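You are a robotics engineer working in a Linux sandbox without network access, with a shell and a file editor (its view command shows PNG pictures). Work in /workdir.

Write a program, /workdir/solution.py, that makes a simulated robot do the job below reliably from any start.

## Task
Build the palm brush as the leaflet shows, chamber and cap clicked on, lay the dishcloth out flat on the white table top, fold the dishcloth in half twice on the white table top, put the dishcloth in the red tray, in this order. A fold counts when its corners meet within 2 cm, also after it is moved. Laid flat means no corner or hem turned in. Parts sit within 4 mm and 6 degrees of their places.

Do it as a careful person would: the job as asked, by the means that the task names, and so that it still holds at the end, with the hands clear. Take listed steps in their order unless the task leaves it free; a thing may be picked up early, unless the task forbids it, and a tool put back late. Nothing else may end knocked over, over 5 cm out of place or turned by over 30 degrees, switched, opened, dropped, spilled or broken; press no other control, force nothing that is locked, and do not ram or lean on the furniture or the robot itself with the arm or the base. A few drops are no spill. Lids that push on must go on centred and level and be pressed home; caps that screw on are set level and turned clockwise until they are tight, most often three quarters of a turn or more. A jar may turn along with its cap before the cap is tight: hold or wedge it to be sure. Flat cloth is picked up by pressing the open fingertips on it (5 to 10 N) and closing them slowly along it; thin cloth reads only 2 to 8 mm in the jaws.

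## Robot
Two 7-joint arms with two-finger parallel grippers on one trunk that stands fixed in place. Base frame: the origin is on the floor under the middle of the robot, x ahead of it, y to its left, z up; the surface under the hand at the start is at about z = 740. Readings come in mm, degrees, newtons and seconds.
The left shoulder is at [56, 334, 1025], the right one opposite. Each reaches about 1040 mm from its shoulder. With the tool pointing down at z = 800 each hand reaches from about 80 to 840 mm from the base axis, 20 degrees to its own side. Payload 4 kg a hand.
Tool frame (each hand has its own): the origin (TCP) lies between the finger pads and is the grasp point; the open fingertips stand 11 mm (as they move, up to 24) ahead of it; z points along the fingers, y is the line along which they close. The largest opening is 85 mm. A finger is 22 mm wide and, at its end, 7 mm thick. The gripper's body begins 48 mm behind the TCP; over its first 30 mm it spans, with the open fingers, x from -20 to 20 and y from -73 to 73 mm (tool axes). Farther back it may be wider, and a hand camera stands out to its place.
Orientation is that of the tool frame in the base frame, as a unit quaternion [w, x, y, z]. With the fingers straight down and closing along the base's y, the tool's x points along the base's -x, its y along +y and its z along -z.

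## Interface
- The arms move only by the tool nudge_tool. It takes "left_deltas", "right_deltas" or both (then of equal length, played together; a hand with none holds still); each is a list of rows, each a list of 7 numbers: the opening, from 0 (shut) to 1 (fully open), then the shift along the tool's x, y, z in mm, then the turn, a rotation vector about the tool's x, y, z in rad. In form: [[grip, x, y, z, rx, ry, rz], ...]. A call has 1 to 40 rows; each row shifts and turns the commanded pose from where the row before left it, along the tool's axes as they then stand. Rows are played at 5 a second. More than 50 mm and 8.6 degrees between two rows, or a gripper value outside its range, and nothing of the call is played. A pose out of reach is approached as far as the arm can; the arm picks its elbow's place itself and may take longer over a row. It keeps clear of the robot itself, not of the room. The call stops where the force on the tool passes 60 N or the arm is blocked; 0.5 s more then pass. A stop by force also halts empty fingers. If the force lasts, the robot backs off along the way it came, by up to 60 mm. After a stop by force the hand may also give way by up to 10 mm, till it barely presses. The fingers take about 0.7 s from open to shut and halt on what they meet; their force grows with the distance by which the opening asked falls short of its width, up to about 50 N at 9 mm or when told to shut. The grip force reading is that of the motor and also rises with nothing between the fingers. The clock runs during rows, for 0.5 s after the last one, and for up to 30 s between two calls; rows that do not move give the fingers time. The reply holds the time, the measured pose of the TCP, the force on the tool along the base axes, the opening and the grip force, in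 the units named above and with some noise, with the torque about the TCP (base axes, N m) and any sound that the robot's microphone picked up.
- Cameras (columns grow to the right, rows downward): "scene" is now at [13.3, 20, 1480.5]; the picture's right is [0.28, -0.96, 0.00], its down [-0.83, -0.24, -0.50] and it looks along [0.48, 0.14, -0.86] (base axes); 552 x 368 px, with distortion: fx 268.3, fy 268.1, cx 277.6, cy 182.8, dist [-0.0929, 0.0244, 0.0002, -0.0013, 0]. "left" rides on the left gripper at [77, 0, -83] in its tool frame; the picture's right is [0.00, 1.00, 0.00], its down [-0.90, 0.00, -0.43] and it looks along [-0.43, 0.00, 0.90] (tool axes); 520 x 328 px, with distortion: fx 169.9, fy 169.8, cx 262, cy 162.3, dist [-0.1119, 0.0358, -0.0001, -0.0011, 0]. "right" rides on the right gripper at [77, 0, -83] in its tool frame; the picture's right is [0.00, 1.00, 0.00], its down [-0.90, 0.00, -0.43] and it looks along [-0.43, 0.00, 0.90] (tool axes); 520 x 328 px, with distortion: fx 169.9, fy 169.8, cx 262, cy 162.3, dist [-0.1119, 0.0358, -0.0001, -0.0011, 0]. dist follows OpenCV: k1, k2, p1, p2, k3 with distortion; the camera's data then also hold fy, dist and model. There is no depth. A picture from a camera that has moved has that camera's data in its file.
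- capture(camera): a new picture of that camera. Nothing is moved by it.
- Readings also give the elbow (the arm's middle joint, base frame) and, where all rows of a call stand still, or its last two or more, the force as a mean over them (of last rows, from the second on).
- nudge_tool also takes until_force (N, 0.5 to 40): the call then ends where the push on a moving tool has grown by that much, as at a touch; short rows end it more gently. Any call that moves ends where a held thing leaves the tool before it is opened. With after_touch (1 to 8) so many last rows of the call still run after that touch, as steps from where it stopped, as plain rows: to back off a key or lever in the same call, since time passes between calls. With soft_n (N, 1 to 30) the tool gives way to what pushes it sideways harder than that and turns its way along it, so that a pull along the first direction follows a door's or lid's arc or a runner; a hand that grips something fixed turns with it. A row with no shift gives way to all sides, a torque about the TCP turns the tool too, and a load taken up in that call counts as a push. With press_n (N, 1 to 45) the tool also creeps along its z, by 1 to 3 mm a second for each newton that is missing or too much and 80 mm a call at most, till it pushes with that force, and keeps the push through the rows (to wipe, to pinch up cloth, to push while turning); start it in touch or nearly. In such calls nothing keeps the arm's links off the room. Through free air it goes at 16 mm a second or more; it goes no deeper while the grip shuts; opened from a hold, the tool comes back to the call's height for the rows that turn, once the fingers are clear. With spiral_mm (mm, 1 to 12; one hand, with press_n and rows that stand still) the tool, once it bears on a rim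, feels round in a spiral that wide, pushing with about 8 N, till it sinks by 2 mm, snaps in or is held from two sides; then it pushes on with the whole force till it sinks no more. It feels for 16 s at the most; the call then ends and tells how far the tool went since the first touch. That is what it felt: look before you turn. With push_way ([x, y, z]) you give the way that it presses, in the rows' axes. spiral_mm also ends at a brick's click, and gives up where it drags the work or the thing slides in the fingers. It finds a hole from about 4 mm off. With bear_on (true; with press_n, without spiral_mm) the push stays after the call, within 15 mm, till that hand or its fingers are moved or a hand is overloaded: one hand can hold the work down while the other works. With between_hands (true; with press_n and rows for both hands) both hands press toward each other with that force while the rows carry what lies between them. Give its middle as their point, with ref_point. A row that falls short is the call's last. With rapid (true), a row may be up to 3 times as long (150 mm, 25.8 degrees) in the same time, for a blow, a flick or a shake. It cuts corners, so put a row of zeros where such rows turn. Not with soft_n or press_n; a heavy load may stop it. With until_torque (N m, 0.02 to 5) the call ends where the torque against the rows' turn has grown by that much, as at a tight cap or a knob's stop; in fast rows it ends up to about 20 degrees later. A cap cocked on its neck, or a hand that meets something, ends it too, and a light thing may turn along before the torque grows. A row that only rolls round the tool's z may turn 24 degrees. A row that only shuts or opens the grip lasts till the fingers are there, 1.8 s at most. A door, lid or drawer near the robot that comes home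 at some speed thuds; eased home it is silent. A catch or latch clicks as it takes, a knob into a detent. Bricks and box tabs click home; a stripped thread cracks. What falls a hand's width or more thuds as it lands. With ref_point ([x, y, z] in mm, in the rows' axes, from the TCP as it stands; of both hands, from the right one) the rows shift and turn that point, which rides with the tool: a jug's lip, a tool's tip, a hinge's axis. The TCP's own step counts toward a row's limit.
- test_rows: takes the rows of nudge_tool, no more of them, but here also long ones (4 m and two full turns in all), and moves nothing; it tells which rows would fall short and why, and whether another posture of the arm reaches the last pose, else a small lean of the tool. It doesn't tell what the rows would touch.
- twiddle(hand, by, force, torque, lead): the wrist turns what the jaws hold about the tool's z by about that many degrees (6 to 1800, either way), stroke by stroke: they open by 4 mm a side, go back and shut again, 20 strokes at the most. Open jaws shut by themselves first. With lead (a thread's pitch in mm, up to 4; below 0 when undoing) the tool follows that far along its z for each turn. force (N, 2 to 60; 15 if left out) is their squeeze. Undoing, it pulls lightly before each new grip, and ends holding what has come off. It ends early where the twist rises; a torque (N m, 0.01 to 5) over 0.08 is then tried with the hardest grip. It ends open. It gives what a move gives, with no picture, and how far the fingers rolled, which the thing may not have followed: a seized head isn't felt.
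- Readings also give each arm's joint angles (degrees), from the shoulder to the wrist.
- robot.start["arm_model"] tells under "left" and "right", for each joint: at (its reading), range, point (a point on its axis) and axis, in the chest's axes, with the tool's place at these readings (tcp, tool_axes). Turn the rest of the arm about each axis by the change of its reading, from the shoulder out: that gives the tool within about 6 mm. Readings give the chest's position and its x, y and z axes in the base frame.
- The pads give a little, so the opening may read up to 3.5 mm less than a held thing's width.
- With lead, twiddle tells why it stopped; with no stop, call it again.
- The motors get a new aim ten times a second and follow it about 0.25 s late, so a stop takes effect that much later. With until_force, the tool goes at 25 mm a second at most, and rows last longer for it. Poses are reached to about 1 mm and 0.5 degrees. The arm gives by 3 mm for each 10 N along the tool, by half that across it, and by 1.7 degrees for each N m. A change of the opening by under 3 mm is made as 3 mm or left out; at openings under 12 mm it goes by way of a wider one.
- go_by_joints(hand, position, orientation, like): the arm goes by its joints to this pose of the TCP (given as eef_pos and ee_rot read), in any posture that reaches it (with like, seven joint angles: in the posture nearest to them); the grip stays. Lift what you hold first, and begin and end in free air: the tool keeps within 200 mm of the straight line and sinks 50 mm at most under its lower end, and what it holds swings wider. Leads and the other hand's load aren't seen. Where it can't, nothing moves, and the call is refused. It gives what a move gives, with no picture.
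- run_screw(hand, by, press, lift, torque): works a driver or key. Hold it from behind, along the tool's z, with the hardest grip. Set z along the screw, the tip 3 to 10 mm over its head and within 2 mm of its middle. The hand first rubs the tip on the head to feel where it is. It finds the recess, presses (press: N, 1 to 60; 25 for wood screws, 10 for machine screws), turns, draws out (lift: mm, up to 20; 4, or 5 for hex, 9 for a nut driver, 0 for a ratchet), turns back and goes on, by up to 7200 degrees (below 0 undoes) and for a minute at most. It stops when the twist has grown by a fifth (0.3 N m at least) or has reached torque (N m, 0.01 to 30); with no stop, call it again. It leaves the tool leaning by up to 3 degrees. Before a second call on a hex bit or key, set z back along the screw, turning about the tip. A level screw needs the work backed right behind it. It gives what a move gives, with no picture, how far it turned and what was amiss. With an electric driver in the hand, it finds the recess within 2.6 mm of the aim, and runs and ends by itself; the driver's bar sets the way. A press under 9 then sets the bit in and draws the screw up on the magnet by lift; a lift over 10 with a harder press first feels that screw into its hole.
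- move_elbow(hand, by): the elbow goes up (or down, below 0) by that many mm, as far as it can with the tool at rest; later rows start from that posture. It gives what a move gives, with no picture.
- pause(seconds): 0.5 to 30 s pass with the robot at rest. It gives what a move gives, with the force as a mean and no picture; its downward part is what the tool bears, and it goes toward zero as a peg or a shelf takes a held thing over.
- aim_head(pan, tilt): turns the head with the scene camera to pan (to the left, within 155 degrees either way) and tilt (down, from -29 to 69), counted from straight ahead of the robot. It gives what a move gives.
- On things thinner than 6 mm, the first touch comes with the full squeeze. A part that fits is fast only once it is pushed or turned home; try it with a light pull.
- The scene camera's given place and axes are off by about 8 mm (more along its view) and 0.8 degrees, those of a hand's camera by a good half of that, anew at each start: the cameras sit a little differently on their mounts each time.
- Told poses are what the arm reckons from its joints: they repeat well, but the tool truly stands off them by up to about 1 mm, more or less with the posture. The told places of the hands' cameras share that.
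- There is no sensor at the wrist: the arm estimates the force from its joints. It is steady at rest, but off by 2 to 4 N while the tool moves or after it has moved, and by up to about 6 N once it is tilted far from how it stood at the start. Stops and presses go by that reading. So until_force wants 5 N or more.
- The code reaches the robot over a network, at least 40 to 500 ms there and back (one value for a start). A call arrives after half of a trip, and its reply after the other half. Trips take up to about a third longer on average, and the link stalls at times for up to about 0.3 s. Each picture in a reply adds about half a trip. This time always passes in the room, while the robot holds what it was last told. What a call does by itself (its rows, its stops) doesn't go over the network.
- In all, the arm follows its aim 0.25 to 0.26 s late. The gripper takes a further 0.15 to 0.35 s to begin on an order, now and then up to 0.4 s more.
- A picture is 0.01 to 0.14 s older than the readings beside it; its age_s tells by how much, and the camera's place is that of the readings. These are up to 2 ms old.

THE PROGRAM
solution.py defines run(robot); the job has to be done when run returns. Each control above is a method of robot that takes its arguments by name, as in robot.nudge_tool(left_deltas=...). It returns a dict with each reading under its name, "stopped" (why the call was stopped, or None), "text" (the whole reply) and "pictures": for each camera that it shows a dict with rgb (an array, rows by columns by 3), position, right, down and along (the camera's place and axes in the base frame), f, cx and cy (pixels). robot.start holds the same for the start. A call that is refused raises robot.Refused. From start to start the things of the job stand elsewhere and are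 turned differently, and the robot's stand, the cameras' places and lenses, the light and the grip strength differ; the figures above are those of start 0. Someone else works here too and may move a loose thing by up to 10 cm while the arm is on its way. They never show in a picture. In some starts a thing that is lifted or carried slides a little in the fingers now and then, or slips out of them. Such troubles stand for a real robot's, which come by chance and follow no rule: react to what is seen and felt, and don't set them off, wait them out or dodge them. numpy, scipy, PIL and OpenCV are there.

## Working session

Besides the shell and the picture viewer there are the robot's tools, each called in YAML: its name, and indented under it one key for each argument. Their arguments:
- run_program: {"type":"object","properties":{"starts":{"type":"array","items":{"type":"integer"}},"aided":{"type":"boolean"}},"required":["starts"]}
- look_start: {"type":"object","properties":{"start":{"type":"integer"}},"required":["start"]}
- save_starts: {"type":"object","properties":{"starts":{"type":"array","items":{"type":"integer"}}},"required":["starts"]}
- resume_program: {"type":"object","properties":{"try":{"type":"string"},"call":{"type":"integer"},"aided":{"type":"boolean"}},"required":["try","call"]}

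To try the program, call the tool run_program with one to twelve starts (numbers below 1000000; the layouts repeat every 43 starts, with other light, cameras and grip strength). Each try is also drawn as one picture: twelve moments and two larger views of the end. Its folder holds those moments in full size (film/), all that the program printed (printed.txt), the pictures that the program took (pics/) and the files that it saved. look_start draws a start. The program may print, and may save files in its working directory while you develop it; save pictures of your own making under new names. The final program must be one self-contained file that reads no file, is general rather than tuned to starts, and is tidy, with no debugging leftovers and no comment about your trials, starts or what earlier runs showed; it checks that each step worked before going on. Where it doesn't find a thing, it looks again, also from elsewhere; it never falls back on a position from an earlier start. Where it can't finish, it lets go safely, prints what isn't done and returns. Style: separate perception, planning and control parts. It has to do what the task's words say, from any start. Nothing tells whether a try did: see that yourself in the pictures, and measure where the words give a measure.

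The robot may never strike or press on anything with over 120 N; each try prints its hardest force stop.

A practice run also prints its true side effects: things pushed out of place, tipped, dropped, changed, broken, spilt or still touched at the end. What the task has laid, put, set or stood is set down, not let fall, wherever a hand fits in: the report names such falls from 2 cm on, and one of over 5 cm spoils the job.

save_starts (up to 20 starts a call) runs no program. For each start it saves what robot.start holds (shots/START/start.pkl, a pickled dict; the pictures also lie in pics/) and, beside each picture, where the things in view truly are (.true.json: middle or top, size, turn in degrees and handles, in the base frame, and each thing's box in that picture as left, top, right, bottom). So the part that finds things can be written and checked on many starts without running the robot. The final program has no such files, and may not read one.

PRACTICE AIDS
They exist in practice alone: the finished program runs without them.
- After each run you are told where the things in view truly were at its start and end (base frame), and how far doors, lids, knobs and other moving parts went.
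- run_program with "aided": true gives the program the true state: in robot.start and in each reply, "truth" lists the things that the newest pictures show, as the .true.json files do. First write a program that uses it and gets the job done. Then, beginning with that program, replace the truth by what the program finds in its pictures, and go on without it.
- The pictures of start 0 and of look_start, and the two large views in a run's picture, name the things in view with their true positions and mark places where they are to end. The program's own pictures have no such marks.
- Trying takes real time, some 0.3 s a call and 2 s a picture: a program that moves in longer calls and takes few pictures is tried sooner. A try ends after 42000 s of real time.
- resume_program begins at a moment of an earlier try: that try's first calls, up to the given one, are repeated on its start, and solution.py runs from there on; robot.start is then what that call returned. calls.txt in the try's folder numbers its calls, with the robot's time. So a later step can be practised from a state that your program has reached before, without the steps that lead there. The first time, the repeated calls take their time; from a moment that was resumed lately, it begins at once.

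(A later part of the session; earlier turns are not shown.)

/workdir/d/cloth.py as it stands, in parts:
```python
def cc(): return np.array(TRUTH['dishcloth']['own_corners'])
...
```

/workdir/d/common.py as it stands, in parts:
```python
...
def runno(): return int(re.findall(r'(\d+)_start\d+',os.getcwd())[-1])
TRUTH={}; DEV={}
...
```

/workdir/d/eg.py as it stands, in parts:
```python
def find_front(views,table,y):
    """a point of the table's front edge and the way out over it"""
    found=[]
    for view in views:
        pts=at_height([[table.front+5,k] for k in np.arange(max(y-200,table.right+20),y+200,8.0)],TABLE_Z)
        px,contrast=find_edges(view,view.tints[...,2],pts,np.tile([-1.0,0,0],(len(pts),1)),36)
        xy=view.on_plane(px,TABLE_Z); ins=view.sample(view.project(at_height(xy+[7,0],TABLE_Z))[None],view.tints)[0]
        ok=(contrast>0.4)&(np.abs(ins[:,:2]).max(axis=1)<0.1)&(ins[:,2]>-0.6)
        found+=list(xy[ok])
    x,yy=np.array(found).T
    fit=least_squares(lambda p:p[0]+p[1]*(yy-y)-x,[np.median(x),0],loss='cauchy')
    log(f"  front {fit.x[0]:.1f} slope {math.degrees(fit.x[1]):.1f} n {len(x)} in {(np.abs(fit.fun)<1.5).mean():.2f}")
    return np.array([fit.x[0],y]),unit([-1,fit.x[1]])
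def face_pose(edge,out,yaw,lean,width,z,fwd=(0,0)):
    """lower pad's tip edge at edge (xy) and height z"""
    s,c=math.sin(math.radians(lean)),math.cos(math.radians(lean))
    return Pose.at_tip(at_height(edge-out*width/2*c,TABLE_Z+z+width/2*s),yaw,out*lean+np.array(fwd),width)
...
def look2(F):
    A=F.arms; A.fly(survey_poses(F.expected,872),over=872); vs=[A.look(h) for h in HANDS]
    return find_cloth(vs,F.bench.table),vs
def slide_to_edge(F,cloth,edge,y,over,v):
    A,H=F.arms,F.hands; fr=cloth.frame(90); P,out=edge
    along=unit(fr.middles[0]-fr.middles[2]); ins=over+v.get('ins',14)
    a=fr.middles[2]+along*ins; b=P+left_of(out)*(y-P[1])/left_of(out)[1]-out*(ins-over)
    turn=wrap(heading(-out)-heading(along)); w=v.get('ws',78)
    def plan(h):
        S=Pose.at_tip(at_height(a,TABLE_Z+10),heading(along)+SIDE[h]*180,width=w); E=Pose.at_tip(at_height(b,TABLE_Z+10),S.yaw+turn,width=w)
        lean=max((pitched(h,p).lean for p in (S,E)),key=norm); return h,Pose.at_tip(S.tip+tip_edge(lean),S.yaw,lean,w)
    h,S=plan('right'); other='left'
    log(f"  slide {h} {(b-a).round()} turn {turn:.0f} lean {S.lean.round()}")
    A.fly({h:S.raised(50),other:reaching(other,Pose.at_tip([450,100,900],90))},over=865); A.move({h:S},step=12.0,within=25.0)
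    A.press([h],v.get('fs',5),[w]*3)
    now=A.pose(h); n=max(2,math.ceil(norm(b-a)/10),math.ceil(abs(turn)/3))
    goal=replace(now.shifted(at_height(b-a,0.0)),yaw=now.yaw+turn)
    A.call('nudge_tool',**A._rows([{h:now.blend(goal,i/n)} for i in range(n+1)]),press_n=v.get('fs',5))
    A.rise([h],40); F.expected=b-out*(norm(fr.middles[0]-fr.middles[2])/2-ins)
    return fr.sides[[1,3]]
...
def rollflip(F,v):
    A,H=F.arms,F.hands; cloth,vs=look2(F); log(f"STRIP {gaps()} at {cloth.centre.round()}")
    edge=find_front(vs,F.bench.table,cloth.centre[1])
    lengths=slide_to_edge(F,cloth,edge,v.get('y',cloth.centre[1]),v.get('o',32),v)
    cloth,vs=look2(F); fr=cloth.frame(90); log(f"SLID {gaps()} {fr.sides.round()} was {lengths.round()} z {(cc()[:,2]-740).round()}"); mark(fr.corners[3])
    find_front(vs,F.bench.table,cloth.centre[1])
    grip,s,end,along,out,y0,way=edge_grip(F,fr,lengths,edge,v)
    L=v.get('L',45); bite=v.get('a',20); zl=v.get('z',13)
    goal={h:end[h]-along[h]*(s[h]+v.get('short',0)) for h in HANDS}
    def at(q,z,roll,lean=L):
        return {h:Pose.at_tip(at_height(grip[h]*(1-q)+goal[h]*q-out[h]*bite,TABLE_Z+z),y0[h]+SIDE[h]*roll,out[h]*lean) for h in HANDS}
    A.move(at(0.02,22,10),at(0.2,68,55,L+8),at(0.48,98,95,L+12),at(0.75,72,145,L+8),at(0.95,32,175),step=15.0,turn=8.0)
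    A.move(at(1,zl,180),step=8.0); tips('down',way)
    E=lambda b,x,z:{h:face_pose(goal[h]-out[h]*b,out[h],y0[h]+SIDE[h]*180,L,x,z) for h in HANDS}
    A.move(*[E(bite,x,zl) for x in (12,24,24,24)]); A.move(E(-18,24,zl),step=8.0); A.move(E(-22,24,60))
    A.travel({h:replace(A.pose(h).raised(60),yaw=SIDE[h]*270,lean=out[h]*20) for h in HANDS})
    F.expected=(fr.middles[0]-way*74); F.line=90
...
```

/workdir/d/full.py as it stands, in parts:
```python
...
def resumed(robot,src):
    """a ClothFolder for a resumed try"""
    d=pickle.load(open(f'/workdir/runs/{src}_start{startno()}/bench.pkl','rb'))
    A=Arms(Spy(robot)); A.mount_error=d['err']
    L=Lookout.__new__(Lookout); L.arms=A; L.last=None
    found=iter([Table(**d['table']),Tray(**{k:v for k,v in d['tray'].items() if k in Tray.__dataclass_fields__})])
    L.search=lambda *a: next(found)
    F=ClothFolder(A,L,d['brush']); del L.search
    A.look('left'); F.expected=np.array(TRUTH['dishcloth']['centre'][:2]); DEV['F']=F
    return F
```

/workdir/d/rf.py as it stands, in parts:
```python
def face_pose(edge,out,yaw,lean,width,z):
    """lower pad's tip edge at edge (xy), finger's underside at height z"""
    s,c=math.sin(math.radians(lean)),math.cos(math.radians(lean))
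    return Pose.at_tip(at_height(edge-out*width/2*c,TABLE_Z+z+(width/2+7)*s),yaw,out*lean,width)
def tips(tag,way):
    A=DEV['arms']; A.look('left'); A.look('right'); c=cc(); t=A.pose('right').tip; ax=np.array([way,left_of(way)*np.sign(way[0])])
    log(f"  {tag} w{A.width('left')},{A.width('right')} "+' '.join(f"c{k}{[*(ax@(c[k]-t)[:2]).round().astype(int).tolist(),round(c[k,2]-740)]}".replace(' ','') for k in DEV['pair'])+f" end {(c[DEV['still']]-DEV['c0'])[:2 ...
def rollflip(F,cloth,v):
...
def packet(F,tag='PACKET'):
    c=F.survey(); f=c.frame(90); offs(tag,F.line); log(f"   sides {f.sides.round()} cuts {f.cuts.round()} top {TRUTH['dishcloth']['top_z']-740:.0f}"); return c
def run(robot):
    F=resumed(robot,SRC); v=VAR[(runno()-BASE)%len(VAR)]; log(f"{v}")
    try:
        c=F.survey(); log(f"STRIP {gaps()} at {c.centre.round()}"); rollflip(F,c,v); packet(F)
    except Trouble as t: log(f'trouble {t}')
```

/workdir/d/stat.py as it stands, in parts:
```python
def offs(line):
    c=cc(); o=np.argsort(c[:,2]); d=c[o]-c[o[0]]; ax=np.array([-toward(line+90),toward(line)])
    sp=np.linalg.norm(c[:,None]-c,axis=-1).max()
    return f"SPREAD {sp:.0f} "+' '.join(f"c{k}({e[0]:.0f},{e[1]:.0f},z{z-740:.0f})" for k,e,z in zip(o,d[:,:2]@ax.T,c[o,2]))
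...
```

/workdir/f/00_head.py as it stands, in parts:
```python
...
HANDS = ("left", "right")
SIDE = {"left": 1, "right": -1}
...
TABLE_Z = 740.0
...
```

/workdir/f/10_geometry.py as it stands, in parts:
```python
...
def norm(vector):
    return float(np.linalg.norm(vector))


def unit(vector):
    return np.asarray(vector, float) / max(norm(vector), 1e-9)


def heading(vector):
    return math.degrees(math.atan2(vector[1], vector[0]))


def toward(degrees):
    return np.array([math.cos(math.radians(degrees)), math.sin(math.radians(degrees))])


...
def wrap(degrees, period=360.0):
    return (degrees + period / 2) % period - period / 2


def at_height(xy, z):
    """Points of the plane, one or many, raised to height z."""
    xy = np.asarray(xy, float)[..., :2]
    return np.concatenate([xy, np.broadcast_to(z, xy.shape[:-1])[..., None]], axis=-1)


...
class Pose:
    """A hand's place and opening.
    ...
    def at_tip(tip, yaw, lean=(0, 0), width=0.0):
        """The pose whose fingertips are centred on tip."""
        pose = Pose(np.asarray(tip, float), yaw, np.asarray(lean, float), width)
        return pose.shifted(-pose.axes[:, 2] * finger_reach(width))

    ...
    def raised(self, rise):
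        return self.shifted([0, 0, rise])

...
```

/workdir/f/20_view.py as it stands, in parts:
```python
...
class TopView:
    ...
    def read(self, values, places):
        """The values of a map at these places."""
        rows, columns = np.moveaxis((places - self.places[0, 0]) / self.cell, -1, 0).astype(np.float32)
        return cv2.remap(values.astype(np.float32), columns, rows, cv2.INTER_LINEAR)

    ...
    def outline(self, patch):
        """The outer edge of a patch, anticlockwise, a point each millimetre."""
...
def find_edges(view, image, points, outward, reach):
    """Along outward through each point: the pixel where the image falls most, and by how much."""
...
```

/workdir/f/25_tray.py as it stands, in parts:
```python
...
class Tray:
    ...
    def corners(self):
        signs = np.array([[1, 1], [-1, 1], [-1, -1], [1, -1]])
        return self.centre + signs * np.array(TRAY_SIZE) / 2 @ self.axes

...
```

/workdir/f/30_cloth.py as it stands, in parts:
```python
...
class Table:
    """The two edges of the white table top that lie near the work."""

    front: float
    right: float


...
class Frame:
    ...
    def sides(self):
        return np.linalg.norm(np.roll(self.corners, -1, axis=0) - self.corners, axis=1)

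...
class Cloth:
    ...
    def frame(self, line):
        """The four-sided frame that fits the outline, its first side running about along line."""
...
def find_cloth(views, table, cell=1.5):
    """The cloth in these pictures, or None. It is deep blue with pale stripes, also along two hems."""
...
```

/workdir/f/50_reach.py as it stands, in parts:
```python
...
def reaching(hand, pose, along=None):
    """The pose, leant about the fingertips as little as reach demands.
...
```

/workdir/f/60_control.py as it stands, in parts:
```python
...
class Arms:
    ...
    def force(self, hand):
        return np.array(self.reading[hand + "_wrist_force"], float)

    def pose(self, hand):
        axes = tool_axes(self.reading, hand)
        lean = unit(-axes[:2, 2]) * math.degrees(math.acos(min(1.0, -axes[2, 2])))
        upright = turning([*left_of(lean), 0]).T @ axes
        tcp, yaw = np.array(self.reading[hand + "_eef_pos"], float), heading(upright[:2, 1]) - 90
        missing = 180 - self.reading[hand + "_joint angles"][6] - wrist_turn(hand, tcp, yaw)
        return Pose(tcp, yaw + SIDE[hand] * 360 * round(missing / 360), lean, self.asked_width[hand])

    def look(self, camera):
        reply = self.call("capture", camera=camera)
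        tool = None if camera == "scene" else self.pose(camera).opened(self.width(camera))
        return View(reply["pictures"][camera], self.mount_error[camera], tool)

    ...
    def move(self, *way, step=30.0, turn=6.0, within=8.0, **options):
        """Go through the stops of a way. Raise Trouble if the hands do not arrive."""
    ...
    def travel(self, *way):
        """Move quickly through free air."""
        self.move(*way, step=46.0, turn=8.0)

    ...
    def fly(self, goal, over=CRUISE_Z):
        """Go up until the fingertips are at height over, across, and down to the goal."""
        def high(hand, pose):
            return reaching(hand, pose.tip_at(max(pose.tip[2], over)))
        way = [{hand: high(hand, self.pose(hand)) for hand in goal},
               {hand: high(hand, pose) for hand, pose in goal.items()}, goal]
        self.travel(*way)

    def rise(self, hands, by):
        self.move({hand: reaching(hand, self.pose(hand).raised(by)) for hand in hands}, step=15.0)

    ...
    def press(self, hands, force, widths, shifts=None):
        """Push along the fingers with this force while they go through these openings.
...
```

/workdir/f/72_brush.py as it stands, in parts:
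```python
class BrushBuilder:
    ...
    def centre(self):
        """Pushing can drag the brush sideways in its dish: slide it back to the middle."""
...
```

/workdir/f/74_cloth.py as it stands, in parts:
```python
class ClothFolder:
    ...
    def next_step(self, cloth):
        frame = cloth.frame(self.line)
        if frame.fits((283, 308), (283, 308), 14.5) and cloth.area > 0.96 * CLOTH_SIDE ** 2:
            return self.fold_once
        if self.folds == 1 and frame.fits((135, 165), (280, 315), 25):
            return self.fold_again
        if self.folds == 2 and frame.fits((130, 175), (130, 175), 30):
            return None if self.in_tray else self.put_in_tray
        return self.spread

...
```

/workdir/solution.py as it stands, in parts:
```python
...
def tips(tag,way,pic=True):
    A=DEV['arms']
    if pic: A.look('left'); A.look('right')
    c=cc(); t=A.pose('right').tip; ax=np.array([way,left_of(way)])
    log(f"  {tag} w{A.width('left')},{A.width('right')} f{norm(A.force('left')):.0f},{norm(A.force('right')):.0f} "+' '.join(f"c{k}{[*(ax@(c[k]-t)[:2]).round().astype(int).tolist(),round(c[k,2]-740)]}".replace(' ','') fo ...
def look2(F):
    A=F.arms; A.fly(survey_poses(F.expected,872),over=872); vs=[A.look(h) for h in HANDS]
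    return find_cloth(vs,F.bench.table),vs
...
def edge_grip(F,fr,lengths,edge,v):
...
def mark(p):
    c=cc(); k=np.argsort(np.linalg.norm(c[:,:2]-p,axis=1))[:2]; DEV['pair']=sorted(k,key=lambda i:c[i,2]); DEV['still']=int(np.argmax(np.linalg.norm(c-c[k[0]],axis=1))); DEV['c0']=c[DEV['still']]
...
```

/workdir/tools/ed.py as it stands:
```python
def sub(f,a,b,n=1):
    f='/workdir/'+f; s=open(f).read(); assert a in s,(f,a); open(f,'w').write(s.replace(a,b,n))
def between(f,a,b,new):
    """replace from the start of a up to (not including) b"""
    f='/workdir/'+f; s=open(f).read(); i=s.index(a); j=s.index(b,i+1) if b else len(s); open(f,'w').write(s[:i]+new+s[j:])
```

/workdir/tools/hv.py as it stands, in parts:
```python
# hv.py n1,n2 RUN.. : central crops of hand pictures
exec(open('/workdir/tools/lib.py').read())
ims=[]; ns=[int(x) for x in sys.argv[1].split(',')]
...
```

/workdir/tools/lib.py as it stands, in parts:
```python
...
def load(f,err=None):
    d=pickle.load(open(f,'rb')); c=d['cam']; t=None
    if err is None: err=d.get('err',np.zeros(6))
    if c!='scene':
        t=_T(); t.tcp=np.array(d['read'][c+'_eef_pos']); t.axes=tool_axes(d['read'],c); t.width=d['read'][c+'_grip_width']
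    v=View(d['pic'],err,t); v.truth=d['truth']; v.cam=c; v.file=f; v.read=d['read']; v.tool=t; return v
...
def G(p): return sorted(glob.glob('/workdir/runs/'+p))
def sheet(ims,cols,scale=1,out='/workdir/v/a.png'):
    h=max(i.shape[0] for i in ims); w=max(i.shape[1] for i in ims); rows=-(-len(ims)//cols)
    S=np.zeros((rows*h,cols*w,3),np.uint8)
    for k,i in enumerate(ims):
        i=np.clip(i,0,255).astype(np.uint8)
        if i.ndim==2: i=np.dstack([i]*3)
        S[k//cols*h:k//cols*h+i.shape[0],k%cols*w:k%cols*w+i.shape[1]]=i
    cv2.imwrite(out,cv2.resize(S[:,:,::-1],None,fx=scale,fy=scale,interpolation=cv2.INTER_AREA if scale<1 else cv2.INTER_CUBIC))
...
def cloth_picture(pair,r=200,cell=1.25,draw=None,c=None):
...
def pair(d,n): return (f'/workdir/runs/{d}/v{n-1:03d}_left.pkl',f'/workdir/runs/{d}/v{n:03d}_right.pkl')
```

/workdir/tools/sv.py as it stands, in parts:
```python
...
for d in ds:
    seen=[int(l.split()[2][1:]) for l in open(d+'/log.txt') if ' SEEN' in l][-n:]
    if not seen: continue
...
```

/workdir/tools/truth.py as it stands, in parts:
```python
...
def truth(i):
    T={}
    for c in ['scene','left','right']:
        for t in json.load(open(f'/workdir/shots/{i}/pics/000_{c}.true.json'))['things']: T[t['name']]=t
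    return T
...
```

View /workdir/v/a.png

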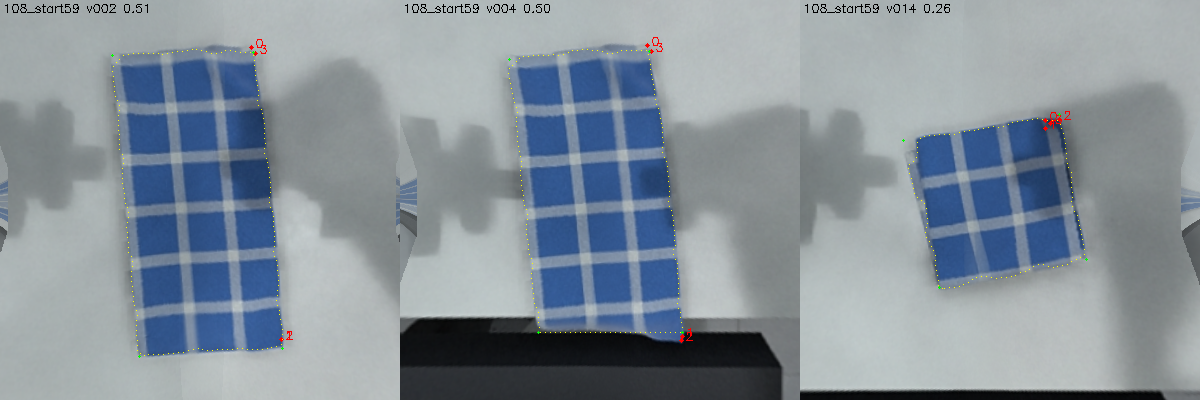

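```bash
cd /workdir && python - <<'P'
exec(open('/workdir/tools/ed.py').read())
sub('d/eg.py',"find_edges(view,view.tints[...,2],pts","find_edges(view,np.exp(view.tints[...,2]),pts")
sub('d/eg.py',"ok=(contrast>0.4)","ok=(contrast>0.2)")
sub('d/eg.py',"    A.rise([h],40); F.expected","    A.look(h); log(f'  slid {(cc()-[0,0,740]).round().astype(int).tolist()}'); A.rise([h],40); F.expected")
exec(open('/workdir/tools/lib.py').read())
def log(t): print(t)
src=open('d/eg.py').read(); exec(src[:src.index('def face_pose')])
for d,n,fr in (('108_start59',3,201),('108_start59',5,201),('108_start59',15,201)):
    find_front([load(f) for f in pair(d,n)],Table(fr,-504),-250)
for d in G('096_start5*'):
    b=pickle.load(open(d+'/bench.pkl','rb')); seen=[int(l.split()[2][1:]) for l in open(d+'/log.txt') if ' SEEN' in l and 'fold_again' in l][0]
    vs=[load(f) for f in pair(d.split('/')[-1],seen)]; t=vs[0].truth['white table top']
    print(d[-7:],t['top'][0]-395,t['yaw'],end=' '); find_front(vs,Table(**b['table']),-250)
P
cat > d/v.py <<'E'
SRC='096'; BASE=109
VAR=[dict(y=-290,o=25,clear=15,low=-18)]
E
./mk cloth full fv eg v
```

```text
  front 209.1 slope 0.2 n 53 in 0.98
  front 203.6 slope 2.8 n 30 in 0.47
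  front 209.0 slope 0.0 n 54 in 0.96
start52 265.0 90.0   front 259.5 slope -0.2 n 52 in 0.96
start53 215.0 90.0   front 208.7 slope -0.1 n 53 in 0.98
start54 215.0 90.0   front 208.4 slope -0.1 n 52 in 0.98
start55 215.0 90.0   front 209.1 slope -0.4 n 53 in 0.79
start56 315.0 90.0   front 309.7 slope -0.0 n 45 in 0.82
start57 215.0 90.0   front 208.6 slope -0.2 n 53 in 0.89
start58 215.0 90.0   front 209.7 slope -0.3 n 54 in 0.78
start59 215.0 90.0   front 209.0 slope 0.2 n 54 in 0.96
```

resume_program:
  try: "096_start59"
  call: 184
  aided: true

```text
start 59: the program ran to its end; ended at 436 s after 35 calls; force stops 0; side effects: none; picture: runs/109_start59/film.png
truly, at the start (base frame, mm): drip dish middle [572.0, 68.0, 756.0], turned -90.0 degrees; drain grid middle [644.0, 156.0, 748.0], turned 85.0 degrees; bristle head middle [679.0, 0.0, 758.0], turned 30.0 degrees; soap chamber middle [669.0, 235.0, 759.0], turned 22.0 degrees; push cap middle [504.0, -42.0, 750.0], turned -47.0 degrees; dishcloth middle [583.0, -245.0, 760.0], its own corners [[555.0, -192.0, 741.0], [529.0, -290.0, 741.0], [643.0, -318.0, 741.0], [662.0, -128.0, 741.0]], 34% lying open; white table top top [610.0, 200.0, 740.0], turned 90.0 degrees; set tray top [364.0, 125.0, 744.0], turned -86.0 degrees; sandal soap middle [455.0, 365.0, 749.0], turned -81.0 degrees; rose soap middle [370.0, 365.0, 749.0], turned -95.0 degrees; sampler box right back ear middle [511.0, 464.0, 741.0], turned to 0.0 degrees (shut 90.0, open 0.0); red tray middle [364.0, 125.0, 754.0], turned -86.0 degrees; sampler box right side middle [422.0, 464.0, 741.0], turned to -0.0 degrees (shut 90.0, open 0.0); sampler box right lid wing middle [598.0, 475.0, 741.0], turned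 to 0.0 degrees (shut 90.0, open 0.0); sampler box right front ear middle [332.0, 464.0, 741.0], turned to -0.0 degrees (shut 90.0, open 0.0); sampler box back wall middle [511.0, 570.0, 741.0], turned to -0.0 degrees (shut 90.0, open 0.0)
truly, at the end (base frame, mm): drip dish middle [571.0, 69.0, 756.0], turned -90.0 degrees; bristle head middle [573.0, 68.0, 782.0], turned -51.0 degrees; soap chamber middle [573.0, 68.0, 812.0], turned 18.0 degrees; push cap middle [573.0, 68.0, 835.0], turned -33.0 degrees; dishcloth middle [405.0, -265.0, 746.0], its own corners [[483.0, -324.0, 745.0], [456.0, -332.0, 761.0], [454.0, -319.0, 747.0], [478.0, -328.0, 749.0]], 26% lying open; white table top top [610.0, 200.0, 740.0], turned 90.0 degrees; set tray top [364.0, 125.0, 744.0], turned -86.0 degrees; red tray middle [364.0, 125.0, 754.0], turned -86.0 degrees; sweeper cover middle [580.0, -630.0, 757.0], turned -90.0 degrees; dust pan middle [705.0, -630.0, 756.0], turned -90.0 degrees
truly, parts that move: sampler box right back ear turns from 90 (shut) to 0 (open) degrees: 0 at the start, 0 to 0 on the way, 0 at the end; sampler box right side turns from 90 (shut) to 0 (open) degrees: -0 at the start, -0 to -0 on the way, -0 at the end; sampler box right lid wing turns from 90 (shut) to 0 (open) degrees: 0 at the start, 0 to 0 on the way, 0 at the end; sampler box right front ear turns from 90 (shut) to 0 (open) degrees: -0 at the start, -0 to -0 on the way, -0 at the end; sampler box back wall turns from 90 (shut) to 0 (open) degrees: -0 at the start, -0 to -0 on the way, -0 at the end
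```

```bash
cd /workdir && tools/lg 109 . 30
```

```text
== 109_start59
379 c1 v1 {'y': -290, 'o': 25, 'clear': 15, 'low': -18}
381 c4 v3 STRIP gaps [-6, -4, 2] [0, 0, -9] at [ 429. -226.]
381 c4 v3   front 209.2 slope 0.1 n 53 in 1.00
381 c4 v3   slide right [-95. -54.] turn -6 lean [16. -0.]
392 c9 v4   slid [[487, -327, 5], [195, -365, -2], [193, -365, 7], [481, -331, 6]]
397 c13 v6 SLID gaps [-6, -4, 1] [2, 0, -10] [143. 294. 143. 288.] was [301. 298.] z [ 5. -4.  6.  6.]
397 c13 v6   front 203.3 slope 2.5 n 31 in 0.45
397 c13 v6   grip from end [21, 24]
404 c17 v8   before w49.9,50.4 f2,2 c1[1,-3,-4] c2[-1,-3,6] end [0. 0.]
407 c20 v10   in w49.9,50.4 f1,2 c1[2,-32,-3] c2[0,-40,12] end [0. 0.]
412 c24 v12   held w2.3,2.3 f5,6 c1[0,-16,17] c2[-10,-10,12] end [-7. -1.]
420 c28 v14   down w2.3,2.3 f13,15 c1[3,-14,29] c2[7,-10,23] end [-3. -4.]
435 c35 v16   PACKET spread 32 c0(0,0,z5) c2(-29,5,z7) c3(-5,-4,z9) c1(-27,-8,z21)
435 c35 v16    sides [146. 141. 147. 140.] cuts [2. 5. 3. 2.] top 29
```

```bash
cd /workdir && python - <<'P'
exec(open('/workdir/tools/lib.py').read())
ims=[cloth_picture(pair('109_start59',n),180,1.0,frame_draw) for n in (6,16)]
ims+=[load(G(f'109*/v{n:03d}_*.pkl')[0]).rgb[:328,80:440] for n in (11,12,13,14)]
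sheet(ims,3)
P
```

```text
(no output)
```

View /workdir/v/a.png

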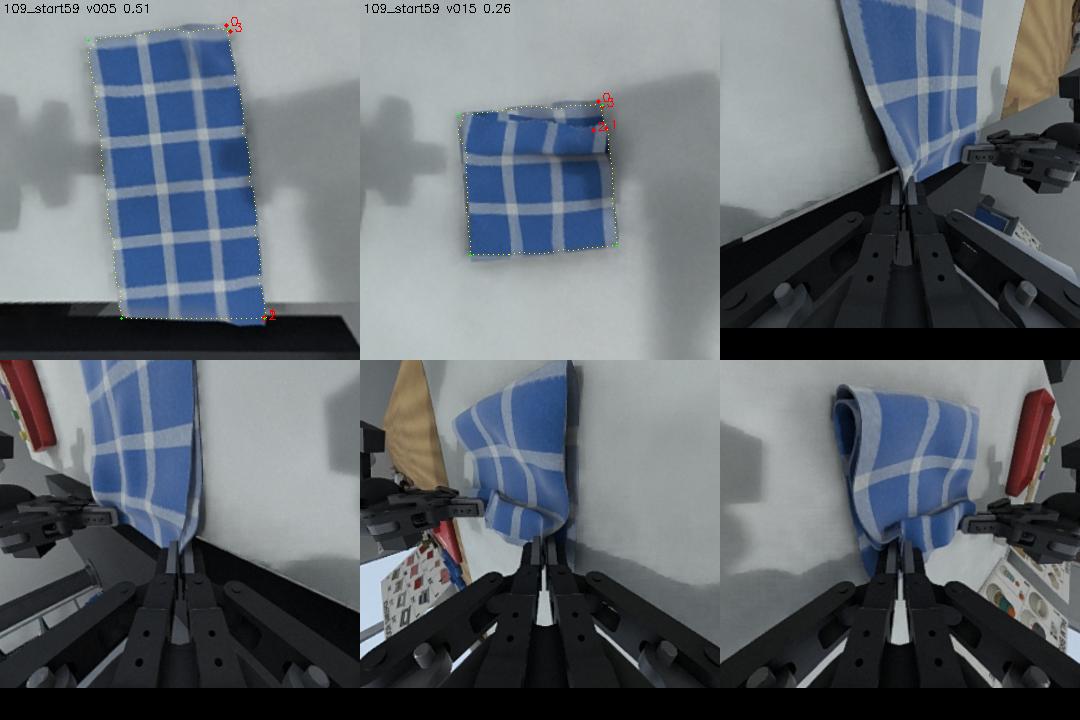

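```bash
cd /workdir && python - <<'P'
exec(open('/workdir/tools/lib.py').read())
def dr(im,P,vs):
    c=find_cloth(vs,Table(201,-504)); f=c.frame(90); print(f.corners.round(),f.sides.round())
    for p in c.outline[::3]: cv2.circle(im,P(p),0,(255,255,0),-1)
    for k in f.corners: cv2.circle(im,P(k),2,(0,255,0),-1)
ims=[cloth_picture(pair('109_start59',n),175,0.7,dr) for n in (3,6)]
sheet(ims,2)
P
```

```text
[[ 580. -282.]
 [ 575. -141.]
 [ 275. -169.]
 [ 283. -312.]] [141. 301. 143. 298.]
[[ 466. -332.]
 [ 472. -189.]
 [ 180. -224.]
 [ 180. -367.]] [143. 294. 143. 288.]
```

View /workdir/v/a.png

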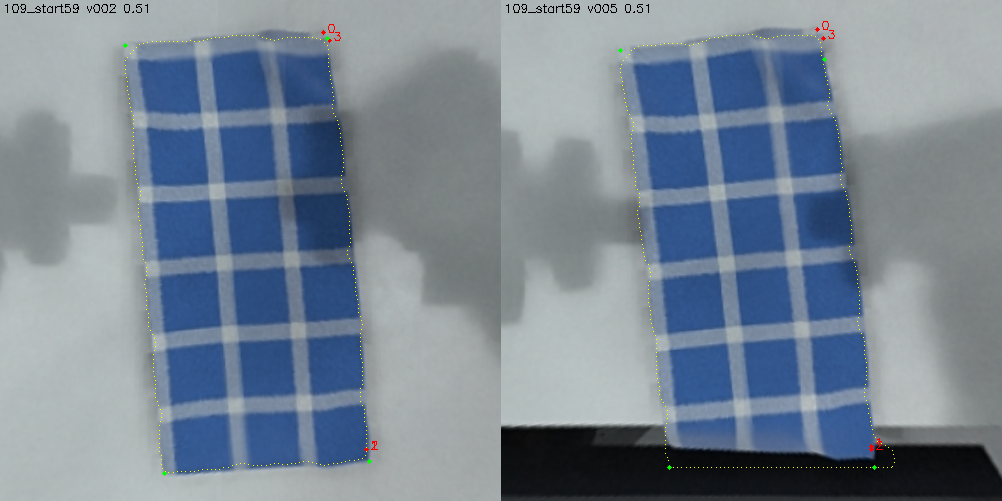

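```bash
cd /workdir && python - <<'P'
exec(open('/workdir/tools/ed.py').read())
sub('d/eg.py',"    return find_cloth(vs,F.bench.table),vs","    return find_cloth(vs,replace(F.bench.table,front=DEV.get('front',F.bench.table.front+8)+22)),vs")
sub('d/eg.py',"    lengths=slide_to_edge(F,cloth,edge,v.get('y',cloth.centre[1]),v.get('o',32),v)","    DEV['front']=edge[0][0]; lengths=slide_to_edge(F,cloth,edge,v.get('y',cloth.centre[1]),v.get('o',32),v)")
sub('d/eg.py',"    find_front(vs,F.bench.table,cloth.centre[1])\n    grip","    grip")
sub('d/eg.py',"""    def at(q,z,roll,lean=L):
        return {h:Pose.at_tip(at_height(grip[h]*(1-q)+goal[h]*q-out[h]*bite,""","""    u=unit(goal['left']-goal['right']); m=sum(goal.values())/2; span=norm(grip['left']-grip['right']); slack=v.get('slack',3)
    goal={h:m+u*SIDE[h]*(span/2-slack) for h in HANDS}; grip={h:grip[h]-out[h]*slack for h in HANDS}
    def at(q,z,roll,lean=L):
        return {h:Pose.at_tip(at_height(grip[h]*(1-q)+goal[h]*q-out[h]*bite,""")
P
cat > d/v.py <<'E'
SRC='096'; BASE=110
VAR=[dict(y=-270,o=26,clear=15,low=-18)]
E
./mk cloth full fv eg v
```

```text
(no output)
```

resume_program:
  try: "096_start59"
  call: 184
  aided: true

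```text
start 59: the program ran to its end; ended at 437 s after 35 calls; force stops 0; side effects: none; picture: runs/110_start59/film.png
truly, at the start (base frame, mm): drip dish middle [572.0, 68.0, 756.0], turned -90.0 degrees; drain grid middle [644.0, 156.0, 748.0], turned 85.0 degrees; bristle head middle [679.0, 0.0, 758.0], turned 30.0 degrees; soap chamber middle [669.0, 235.0, 759.0], turned 22.0 degrees; push cap middle [504.0, -42.0, 750.0], turned -47.0 degrees; dishcloth middle [583.0, -245.0, 760.0], its own corners [[555.0, -192.0, 741.0], [529.0, -290.0, 741.0], [643.0, -318.0, 741.0], [662.0, -128.0, 741.0]], 34% lying open; white table top top [610.0, 200.0, 740.0], turned 90.0 degrees; set tray top [364.0, 125.0, 744.0], turned -86.0 degrees; sandal soap middle [455.0, 365.0, 749.0], turned -81.0 degrees; rose soap middle [370.0, 365.0, 749.0], turned -95.0 degrees; sampler box right back ear middle [511.0, 464.0, 741.0], turned to 0.0 degrees (shut 90.0, open 0.0); red tray middle [364.0, 125.0, 754.0], turned -86.0 degrees; sampler box right side middle [422.0, 464.0, 741.0], turned to -0.0 degrees (shut 90.0, open 0.0); sampler box right lid wing middle [598.0, 475.0, 741.0], turned to 0.0 degrees (shut 90.0, open 0.0); sampler box right front ear middle [332.0, 464.0, 741.0], turned to -0.0 degrees (shut 90.0, open 0.0); sampler box back wall middle [511.0, 570.0, 741.0], turned to -0.0 degrees (shut 90.0, open 0.0)
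truly, at the end (base frame, mm): drip dish middle [571.0, 69.0, 756.0], turned -90.0 degrees; bristle head middle [573.0, 68.0, 782.0], turned -51.0 degrees; soap chamber middle [573.0, 68.0, 812.0], turned 18.0 degrees; push cap middle [573.0, 68.0, 835.0], turned -33.0 degrees; dishcloth middle [423.0, -261.0, 746.0], its own corners [[487.0, -328.0, 744.0], [489.0, -321.0, 759.0], [485.0, -327.0, 749.0], [483.0, -333.0, 746.0]], 24% lying open; white table top top [610.0, 200.0, 740.0], turned 90.0 degrees; set tray top [364.0, 125.0, 744.0], turned -86.0 degrees; red tray middle [364.0, 125.0, 754.0], turned -86.0 degrees; sweeper cover middle [580.0, -630.0, 757.0], turned -90.0 degrees; dust pan middle [705.0, -630.0, 756.0], turned -90.0 degrees
truly, parts that move: sampler box right back ear turns from 90 (shut) to 0 (open) degrees: 0 at the start, 0 to 0 on the way, 0 at the end; sampler box right side turns from 90 (shut) to 0 (open) degrees: -0 at the start, -0 to -0 on the way, -0 at the end; sampler box right lid wing turns from 90 (shut) to 0 (open) degrees: 0 at the start, 0 to 0 on the way, 0 at the end; sampler box right front ear turns from 90 (shut) to 0 (open) degrees: -0 at the start, -0 to -0 on the way, -0 at the end; sampler box back wall turns from 90 (shut) to 0 (open) degrees: -0 at the start, -0 to -0 on the way, -0 at the end
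```

```bash
cd /workdir && tools/lg 110 . 30 | tail -n +5; cat > tools/eg.py <<'P'
# eg.py RUN surveys hands : survey crops and hand crops
exec(open('/workdir/tools/lib.py').read())
d=G(sys.argv[1]+'*')[0].split('/')[-1]
ims=[cloth_picture(pair(d,int(n)),120,0.8) for n in sys.argv[2].split(',') if n]
ims+=[load(G(f'{d}/v{int(n):03d}_*.pkl')[0]).rgb[:300,110:410] for n in sys.argv[3].split(',') if n]
sheet(ims,min(4,len(ims)))
P
python tools/eg.py 110 16 13,14
```

```text
381 c4 v3   slide right [-96. -34.] turn -6 lean [15. -0.]
392 c9 v4   slid [[489, -322, 5], [195, -342, -2], [193, -341, 8], [483, -325, 6]]
397 c13 v6 SLID gaps [-6, -3, 1] [2, -1, -11] [139. 272. 144. 276.] was [301. 298.] z [ 5. -4.  7.  6.]
397 c13 v6   grip from end [12, 5]
405 c17 v8   before w49.9,50.4 f2,3 c1[1,-3,-4] c2[-1,-2,7] end [0. 0.]
409 c20 v10   in w49.9,50.4 f1,2 c1[2,-31,-3] c2[0,-37,12] end [0. 0.]
413 c24 v12   held w2.3,2.1 f8,9 c1[3,-17,18] c2[1,-18,20] end [-11.  -6.]
422 c28 v14   down w2.3,2.3 f11,11 c1[-1,-15,31] c2[-5,-18,33] end [-2. -7.]
436 c35 v16   PACKET spread 19 c0(0,0,z4) c3(-4,-5,z6) c2(-2,1,z9) c1(2,7,z19)
436 c35 v16    sides [144. 137. 149. 144.] cuts [7. 1. 2. 6.] top 27
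```

View /workdir/v/a.png

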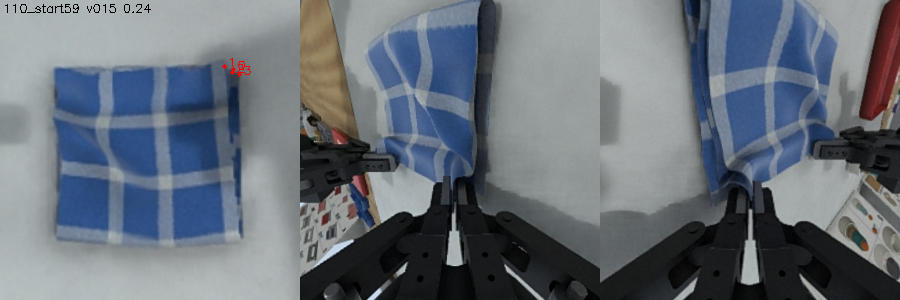

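```bash
cd /workdir
python - <<'P'
exec(open('/workdir/tools/ed.py').read())
sub('d/eg.py',"f{norm(A.force('left')):.0f},{norm(A.force('right')):.0f} ","f{A.force('left').round().astype(int)}{A.force('right').round().astype(int)} ")
s=open('d/eg.py').read(); s=s[:s.index('def run(robot)')]+'''
def pat(F,v):
    A=F.arms; c=cc(); k=c[:,:2].mean(axis=0); p=k+unit(np.array(TRUTH['dishcloth']['centre'][:2])-k)*10
    P=reaching('right',Pose.at_tip(at_height(p,TABLE_Z+14),-135)); A.fly({'right':P.raised(30)},over=865); A.move({'right':P},step=10.0)
    A.press(['right'],v['pat'],[0]*10); A.rise(['right'],50)
def carry(F,v):
    A,H=F.arms,F.hands; cloth,vs=look2(F); edge=find_front(vs,F.bench.table,cloth.centre[1]); DEV['front']=edge[0][0]
    lengths=slide_to_edge(F,cloth,edge,min(v.get('y',0),cloth.centre[1]),v.get('o',26),v)
    cloth,vs=look2(F); fr=cloth.frame(90); offs('SLID',90); mark(fr.corners[0])
    grip,s,end,along,out,y0,way=edge_grip(F,fr,lengths,edge,v); offs('held',90)
    L=v.get('L',45); bite=v.get('a',20); slack=v.get('slack',3); span=norm(grip['left']-grip['right'])-2*bite-2*slack
    tray=F.bench.tray; line=90+wrap(tray.yaw-90,90); fw=toward(line-90); hang=np.mean(lengths)-np.mean(list(s.values()))
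    m0=sum(grip.values())/2; l0=heading(grip['left']-grip['right']); m1=tray.centre+fw*(hang-np.mean(lengths)/2+v.get('ahead',0))
    def at(m,l,z,roll,lean=L,w=0,b=0):
        return {h:reaching(h,Pose.at_tip(at_height(m+toward(l)*SIDE[h]*(span/2+b),TABLE_Z+z),l-90+SIDE[h]*(180+roll),toward(l)*SIDE[h]*lean,w),toward(l-90)) for h in HANDS}
    A.move(at(m0+way*3,l0,22,10),at(m0+way*25,l0,70,50,L+8),at(m0+way*70,l0,135,90,L+12),at(m0+way*80,l0,hang+60,90,L+12),step=15.0,turn=8.0); tips('hang',way); offs('hang',90)
    mid=(m0+way*80+m1-fw*(hang+10))/2
    A.move(at(mid,(l0+line)/2,hang+60,90,L+12),at(m1-fw*(hang+10),line,hang+60,90,L+12),step=20.0)
    A.move(at(m1-fw*(hang+10),line,hang+22,90,L+12),at(m1-fw*(hang-12),line,hang-4,95,L+12),at(m1-fw*45,line,66,145,L+5),at(m1-fw*10,line,34,175),step=12.0,turn=8.0)
    zl=v.get('zt',20); A.move(at(m1,line,zl,180),step=8.0); tips('down',fw)
    o={h:toward(line)*SIDE[h] for h in HANDS}
    E=lambda b,x,z:{h:face_pose(m1+o[h]*(span/2+b),o[h],line-90+SIDE[h]*360,L,x,z) for h in HANDS}
    A.move(*[E(0,x,zl) for x in (12,24,24,24)]); A.move(E(22,24,zl+12),E(34,24,zl+30),step=8.0); A.move(E(36,24,80))
    A.travel({h:reaching(h,replace(A.pose(h).raised(60),yaw=SIDE[h]*270,lean=o[h]*20)) for h in HANDS})
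    F.expected=tray.centre; F.line=line
def run(robot):
    F=resumed(robot,SRC); v,cv=VAR[(runno()-BASE)%len(VAR)]; log(f"{v} {cv}")
    try:
        if v: rollflip(F,v); packet(F)
        if v and v.get('pat'): pat(F,v); packet(F,'PATTED')
        if cv: carry(F,cv); packet(F,'TRAY')
    except Trouble as t: log(f'trouble {t}')
'''
open('d/eg.py','w').write(s)
P
cat > d/v.py <<'E'
SRC='096'; BASE=111
VAR=[(dict(y=-270,o=26,clear=15,low=-18,slack=7,pat=15),dict(y=-270,o=26,clear=15,low=-14,w=60,slack=6))]
E
./mk cloth full fv eg v
```

```text
(no output)
```

resume_program:
  try: "096_start59"
  call: 184
  aided: true

```text
start 59: the program ran to its end; ended at 519 s after 82 calls; force stops 0; side effects: none; picture: runs/111_start59/film.png
truly, at the start (base frame, mm): drip dish middle [572.0, 68.0, 756.0], turned -90.0 degrees; drain grid middle [644.0, 156.0, 748.0], turned 85.0 degrees; bristle head middle [679.0, 0.0, 758.0], turned 30.0 degrees; soap chamber middle [669.0, 235.0, 759.0], turned 22.0 degrees; push cap middle [504.0, -42.0, 750.0], turned -47.0 degrees; dishcloth middle [583.0, -245.0, 760.0], its own corners [[555.0, -192.0, 741.0], [529.0, -290.0, 741.0], [643.0, -318.0, 741.0], [662.0, -128.0, 741.0]], 34% lying open; white table top top [610.0, 200.0, 740.0], turned 90.0 degrees; set tray top [364.0, 125.0, 744.0], turned -86.0 degrees; sandal soap middle [455.0, 365.0, 749.0], turned -81.0 degrees; rose soap middle [370.0, 365.0, 749.0], turned -95.0 degrees; sampler box right back ear middle [511.0, 464.0, 741.0], turned to 0.0 degrees (shut 90.0, open 0.0); red tray middle [364.0, 125.0, 754.0], turned -86.0 degrees; sampler box right side middle [422.0, 464.0, 741.0], turned to -0.0 degrees (shut 90.0, open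 0.0); sampler box right lid wing middle [598.0, 475.0, 741.0], turned to 0.0 degrees (shut 90.0, open 0.0); sampler box right front ear middle [332.0, 464.0, 741.0], turned to -0.0 degrees (shut 90.0, open 0.0); sampler box back wall middle [511.0, 570.0, 741.0], turned to -0.0 degrees (shut 90.0, open 0.0)
truly, at the end (base frame, mm): drip dish middle [571.0, 69.0, 756.0], turned -90.0 degrees; drain grid middle [571.0, 69.0, 756.0], turned 168.0 degrees; bristle head middle [573.0, 68.0, 782.0], turned -51.0 degrees; soap chamber middle [573.0, 68.0, 812.0], turned 18.0 degrees; push cap middle [573.0, 68.0, 835.0], turned -33.0 degrees; dishcloth middle [380.0, 128.0, 750.0], its own corners [[309.0, 57.0, 747.0], [340.0, 59.0, 745.0], [303.0, 69.0, 745.0], [307.0, 56.0, 745.0]], 25% lying open; white table top top [610.0, 200.0, 740.0], turned 90.0 degrees; set tray top [364.0, 125.0, 744.0], turned -86.0 degrees; rose soap middle [370.0, 365.0, 749.0], turned -95.0 degrees; sandal soap middle [455.0, 365.0, 749.0], turned -81.0 degrees; red tray middle [364.0, 125.0, 754.0], turned -86.0 degrees; sampler box right front ear middle [332.0, 464.0, 741.0], turned to -0.0 degrees (shut 90.0, open 0.0); sampler box right side middle [422.0, 464.0, 741.0], turned to -0.0 degrees (shut 90.0, open 0.0); sampler box right back ear middle [511.0, 464.0, 741.0], turned to 0.0 degrees (shut 90.0, open 0.0); sampler box front wall middle [333.0, 570.0, 741.0], turned to -0.0 degrees (shut 90.0, open 0.0); sampler box wall top middle [305.0, 570.0, 741.0], turned to -0.0 degrees (shut 90.0, open 0.0)
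truly, parts that move: sampler box right back ear turns from 90 (shut) to 0 (open) degrees: 0 at the start, 0 to 0 on the way, 0 at the end; sampler box right side turns from 90 (shut) to 0 (open) degrees: -0 at the start, -0 to -0 on the way, -0 at the end; sampler box right lid wing turns from 90 (shut) to 0 (open) degrees: 0 at the start, 0 to 0 on the way, 0 at the end; sampler box right front ear turns from 90 (shut) to 0 (open) degrees: -0 at the start, -0 to -0 on the way, -0 at the end; sampler box back wall turns from 90 (shut) to 0 (open) degrees: -0 at the start, -0 to -0 on the way, -0 at the end; sampler box inner wall turns from 90 (shut) to 0 (open) degrees: -0 at the start, -0 to -0 on the way, -0 at the end; sampler box front wall turns from 90 (shut) to 0 (open) degrees: -0 at the start, -0 to -0 on the way, -0 at the end; sampler box wall top turns from 90 (shut) to 0 (open) degrees: -0 at the start, -0 to -0 on the way, -0 at the end
```

```bash
cd /workdir && tools/lg 111 . 40 | tail -n +9
```

```text
405 c17 v8   before w49.9,50.4 f[-1 -2  1][-1  2  1] c1[1,-2,-4] c2[-1,-1,7] end [0. 0.]
407 c20 v10   in w49.9,50.4 f[-2  2  1][1 2 1] c1[2,-31,-3] c2[0,-37,11] end [0. 0.]
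415 c26 v12   held w2.3,2.3 f[-1 -4  3][1 6 3] c1[1,-13,16] c2[-3,-14,18] end [-7. -3.]
424 c30 v14   down w2.3,2.3 f[-2 -1  2][0 3 0] c1[2,-12,26] c2[-1,-14,27] end [-8. -4.]
438 c37 v16   PACKET spread 22 c2(0,0,z1) c0(-11,-7,z5) c3(-16,-13,z8) c1(-11,-4,z9)
438 c37 v16    sides [149. 139. 146. 151.] cuts [11.  1.  1.  5.] top 24
451 c44 v18   PATTED spread 21 c2(0,0,z1) c0(-11,-7,z4) c3(-16,-13,z6) c1(-12,-5,z8)
451 c44 v18    sides [149. 140. 146. 153.] cuts [13.  1.  2.  6.] top 24
453 c47 v20   front 209.1 slope 0.1 n 54 in 0.94
453 c47 v20   slide right [-157.  -12.] turn -1 lean [15. -0.]
466 c52 v21   slid [[325, -341, 4], [321, -339, 7], [336, -334, 1], [320, -347, 6]]
471 c56 v23   SLID spread 21 c2(0,0,z1) c0(-11,-7,z4) c3(-16,-13,z6) c1(-15,-5,z7)
471 c56 v23   grip from end [8, 11]
478 c60 v25   before w60.0,60.5 f[-1  0  2][0 1 0] c2[143,3,1] c0[132,-4,4] end [0. 0.]
481 c63 v27   in w60.0,60.5 f[0 1 2][1 2 0] c2[142,-32,1] c0[131,-40,4] end [0. 0.]
486 c67 v29   held w3.2,4.4 f[-1 -5  4][0 7 5] c2[141,-11,1] c0[130,-18,4] end [-2.  2.]
486 c67 v29   held spread 21 c2(0,0,z1) c0(-11,-7,z4) c3(-16,-13,z6) c1(-16,-7,z7)
491 c70 v31   hang w2.8,3.9 f[-1 -4 -1][0 7 1] c2[4,-13,65] c0[-7,-24,77] end [-50.   7.]
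491 c70 v31   hang spread 20 c2(0,0,z65) c3(-9,-11,z76) c0(-11,-11,z77) c1(4,-7,z81)
503 c75 v33   down w2.8,3.9 f[ 0 -7  2][1 8 2] c2[-127,-6,5] c0[-123,-18,7] end [-13. 403.]
518 c82 v35   TRAY spread 38 c1(0,0,z5) c2(-36,12,z5) c3(-33,-1,z5) c0(-31,-0,z7)
518 c82 v35    sides [140. 136. 143. 152.] cuts [ 4.  0.  2. 10.] top 26
```

```bash
cd /workdir && python tools/eg.py 111 16,35 13,14,30,31,32,33
```

```text
(no output)
```

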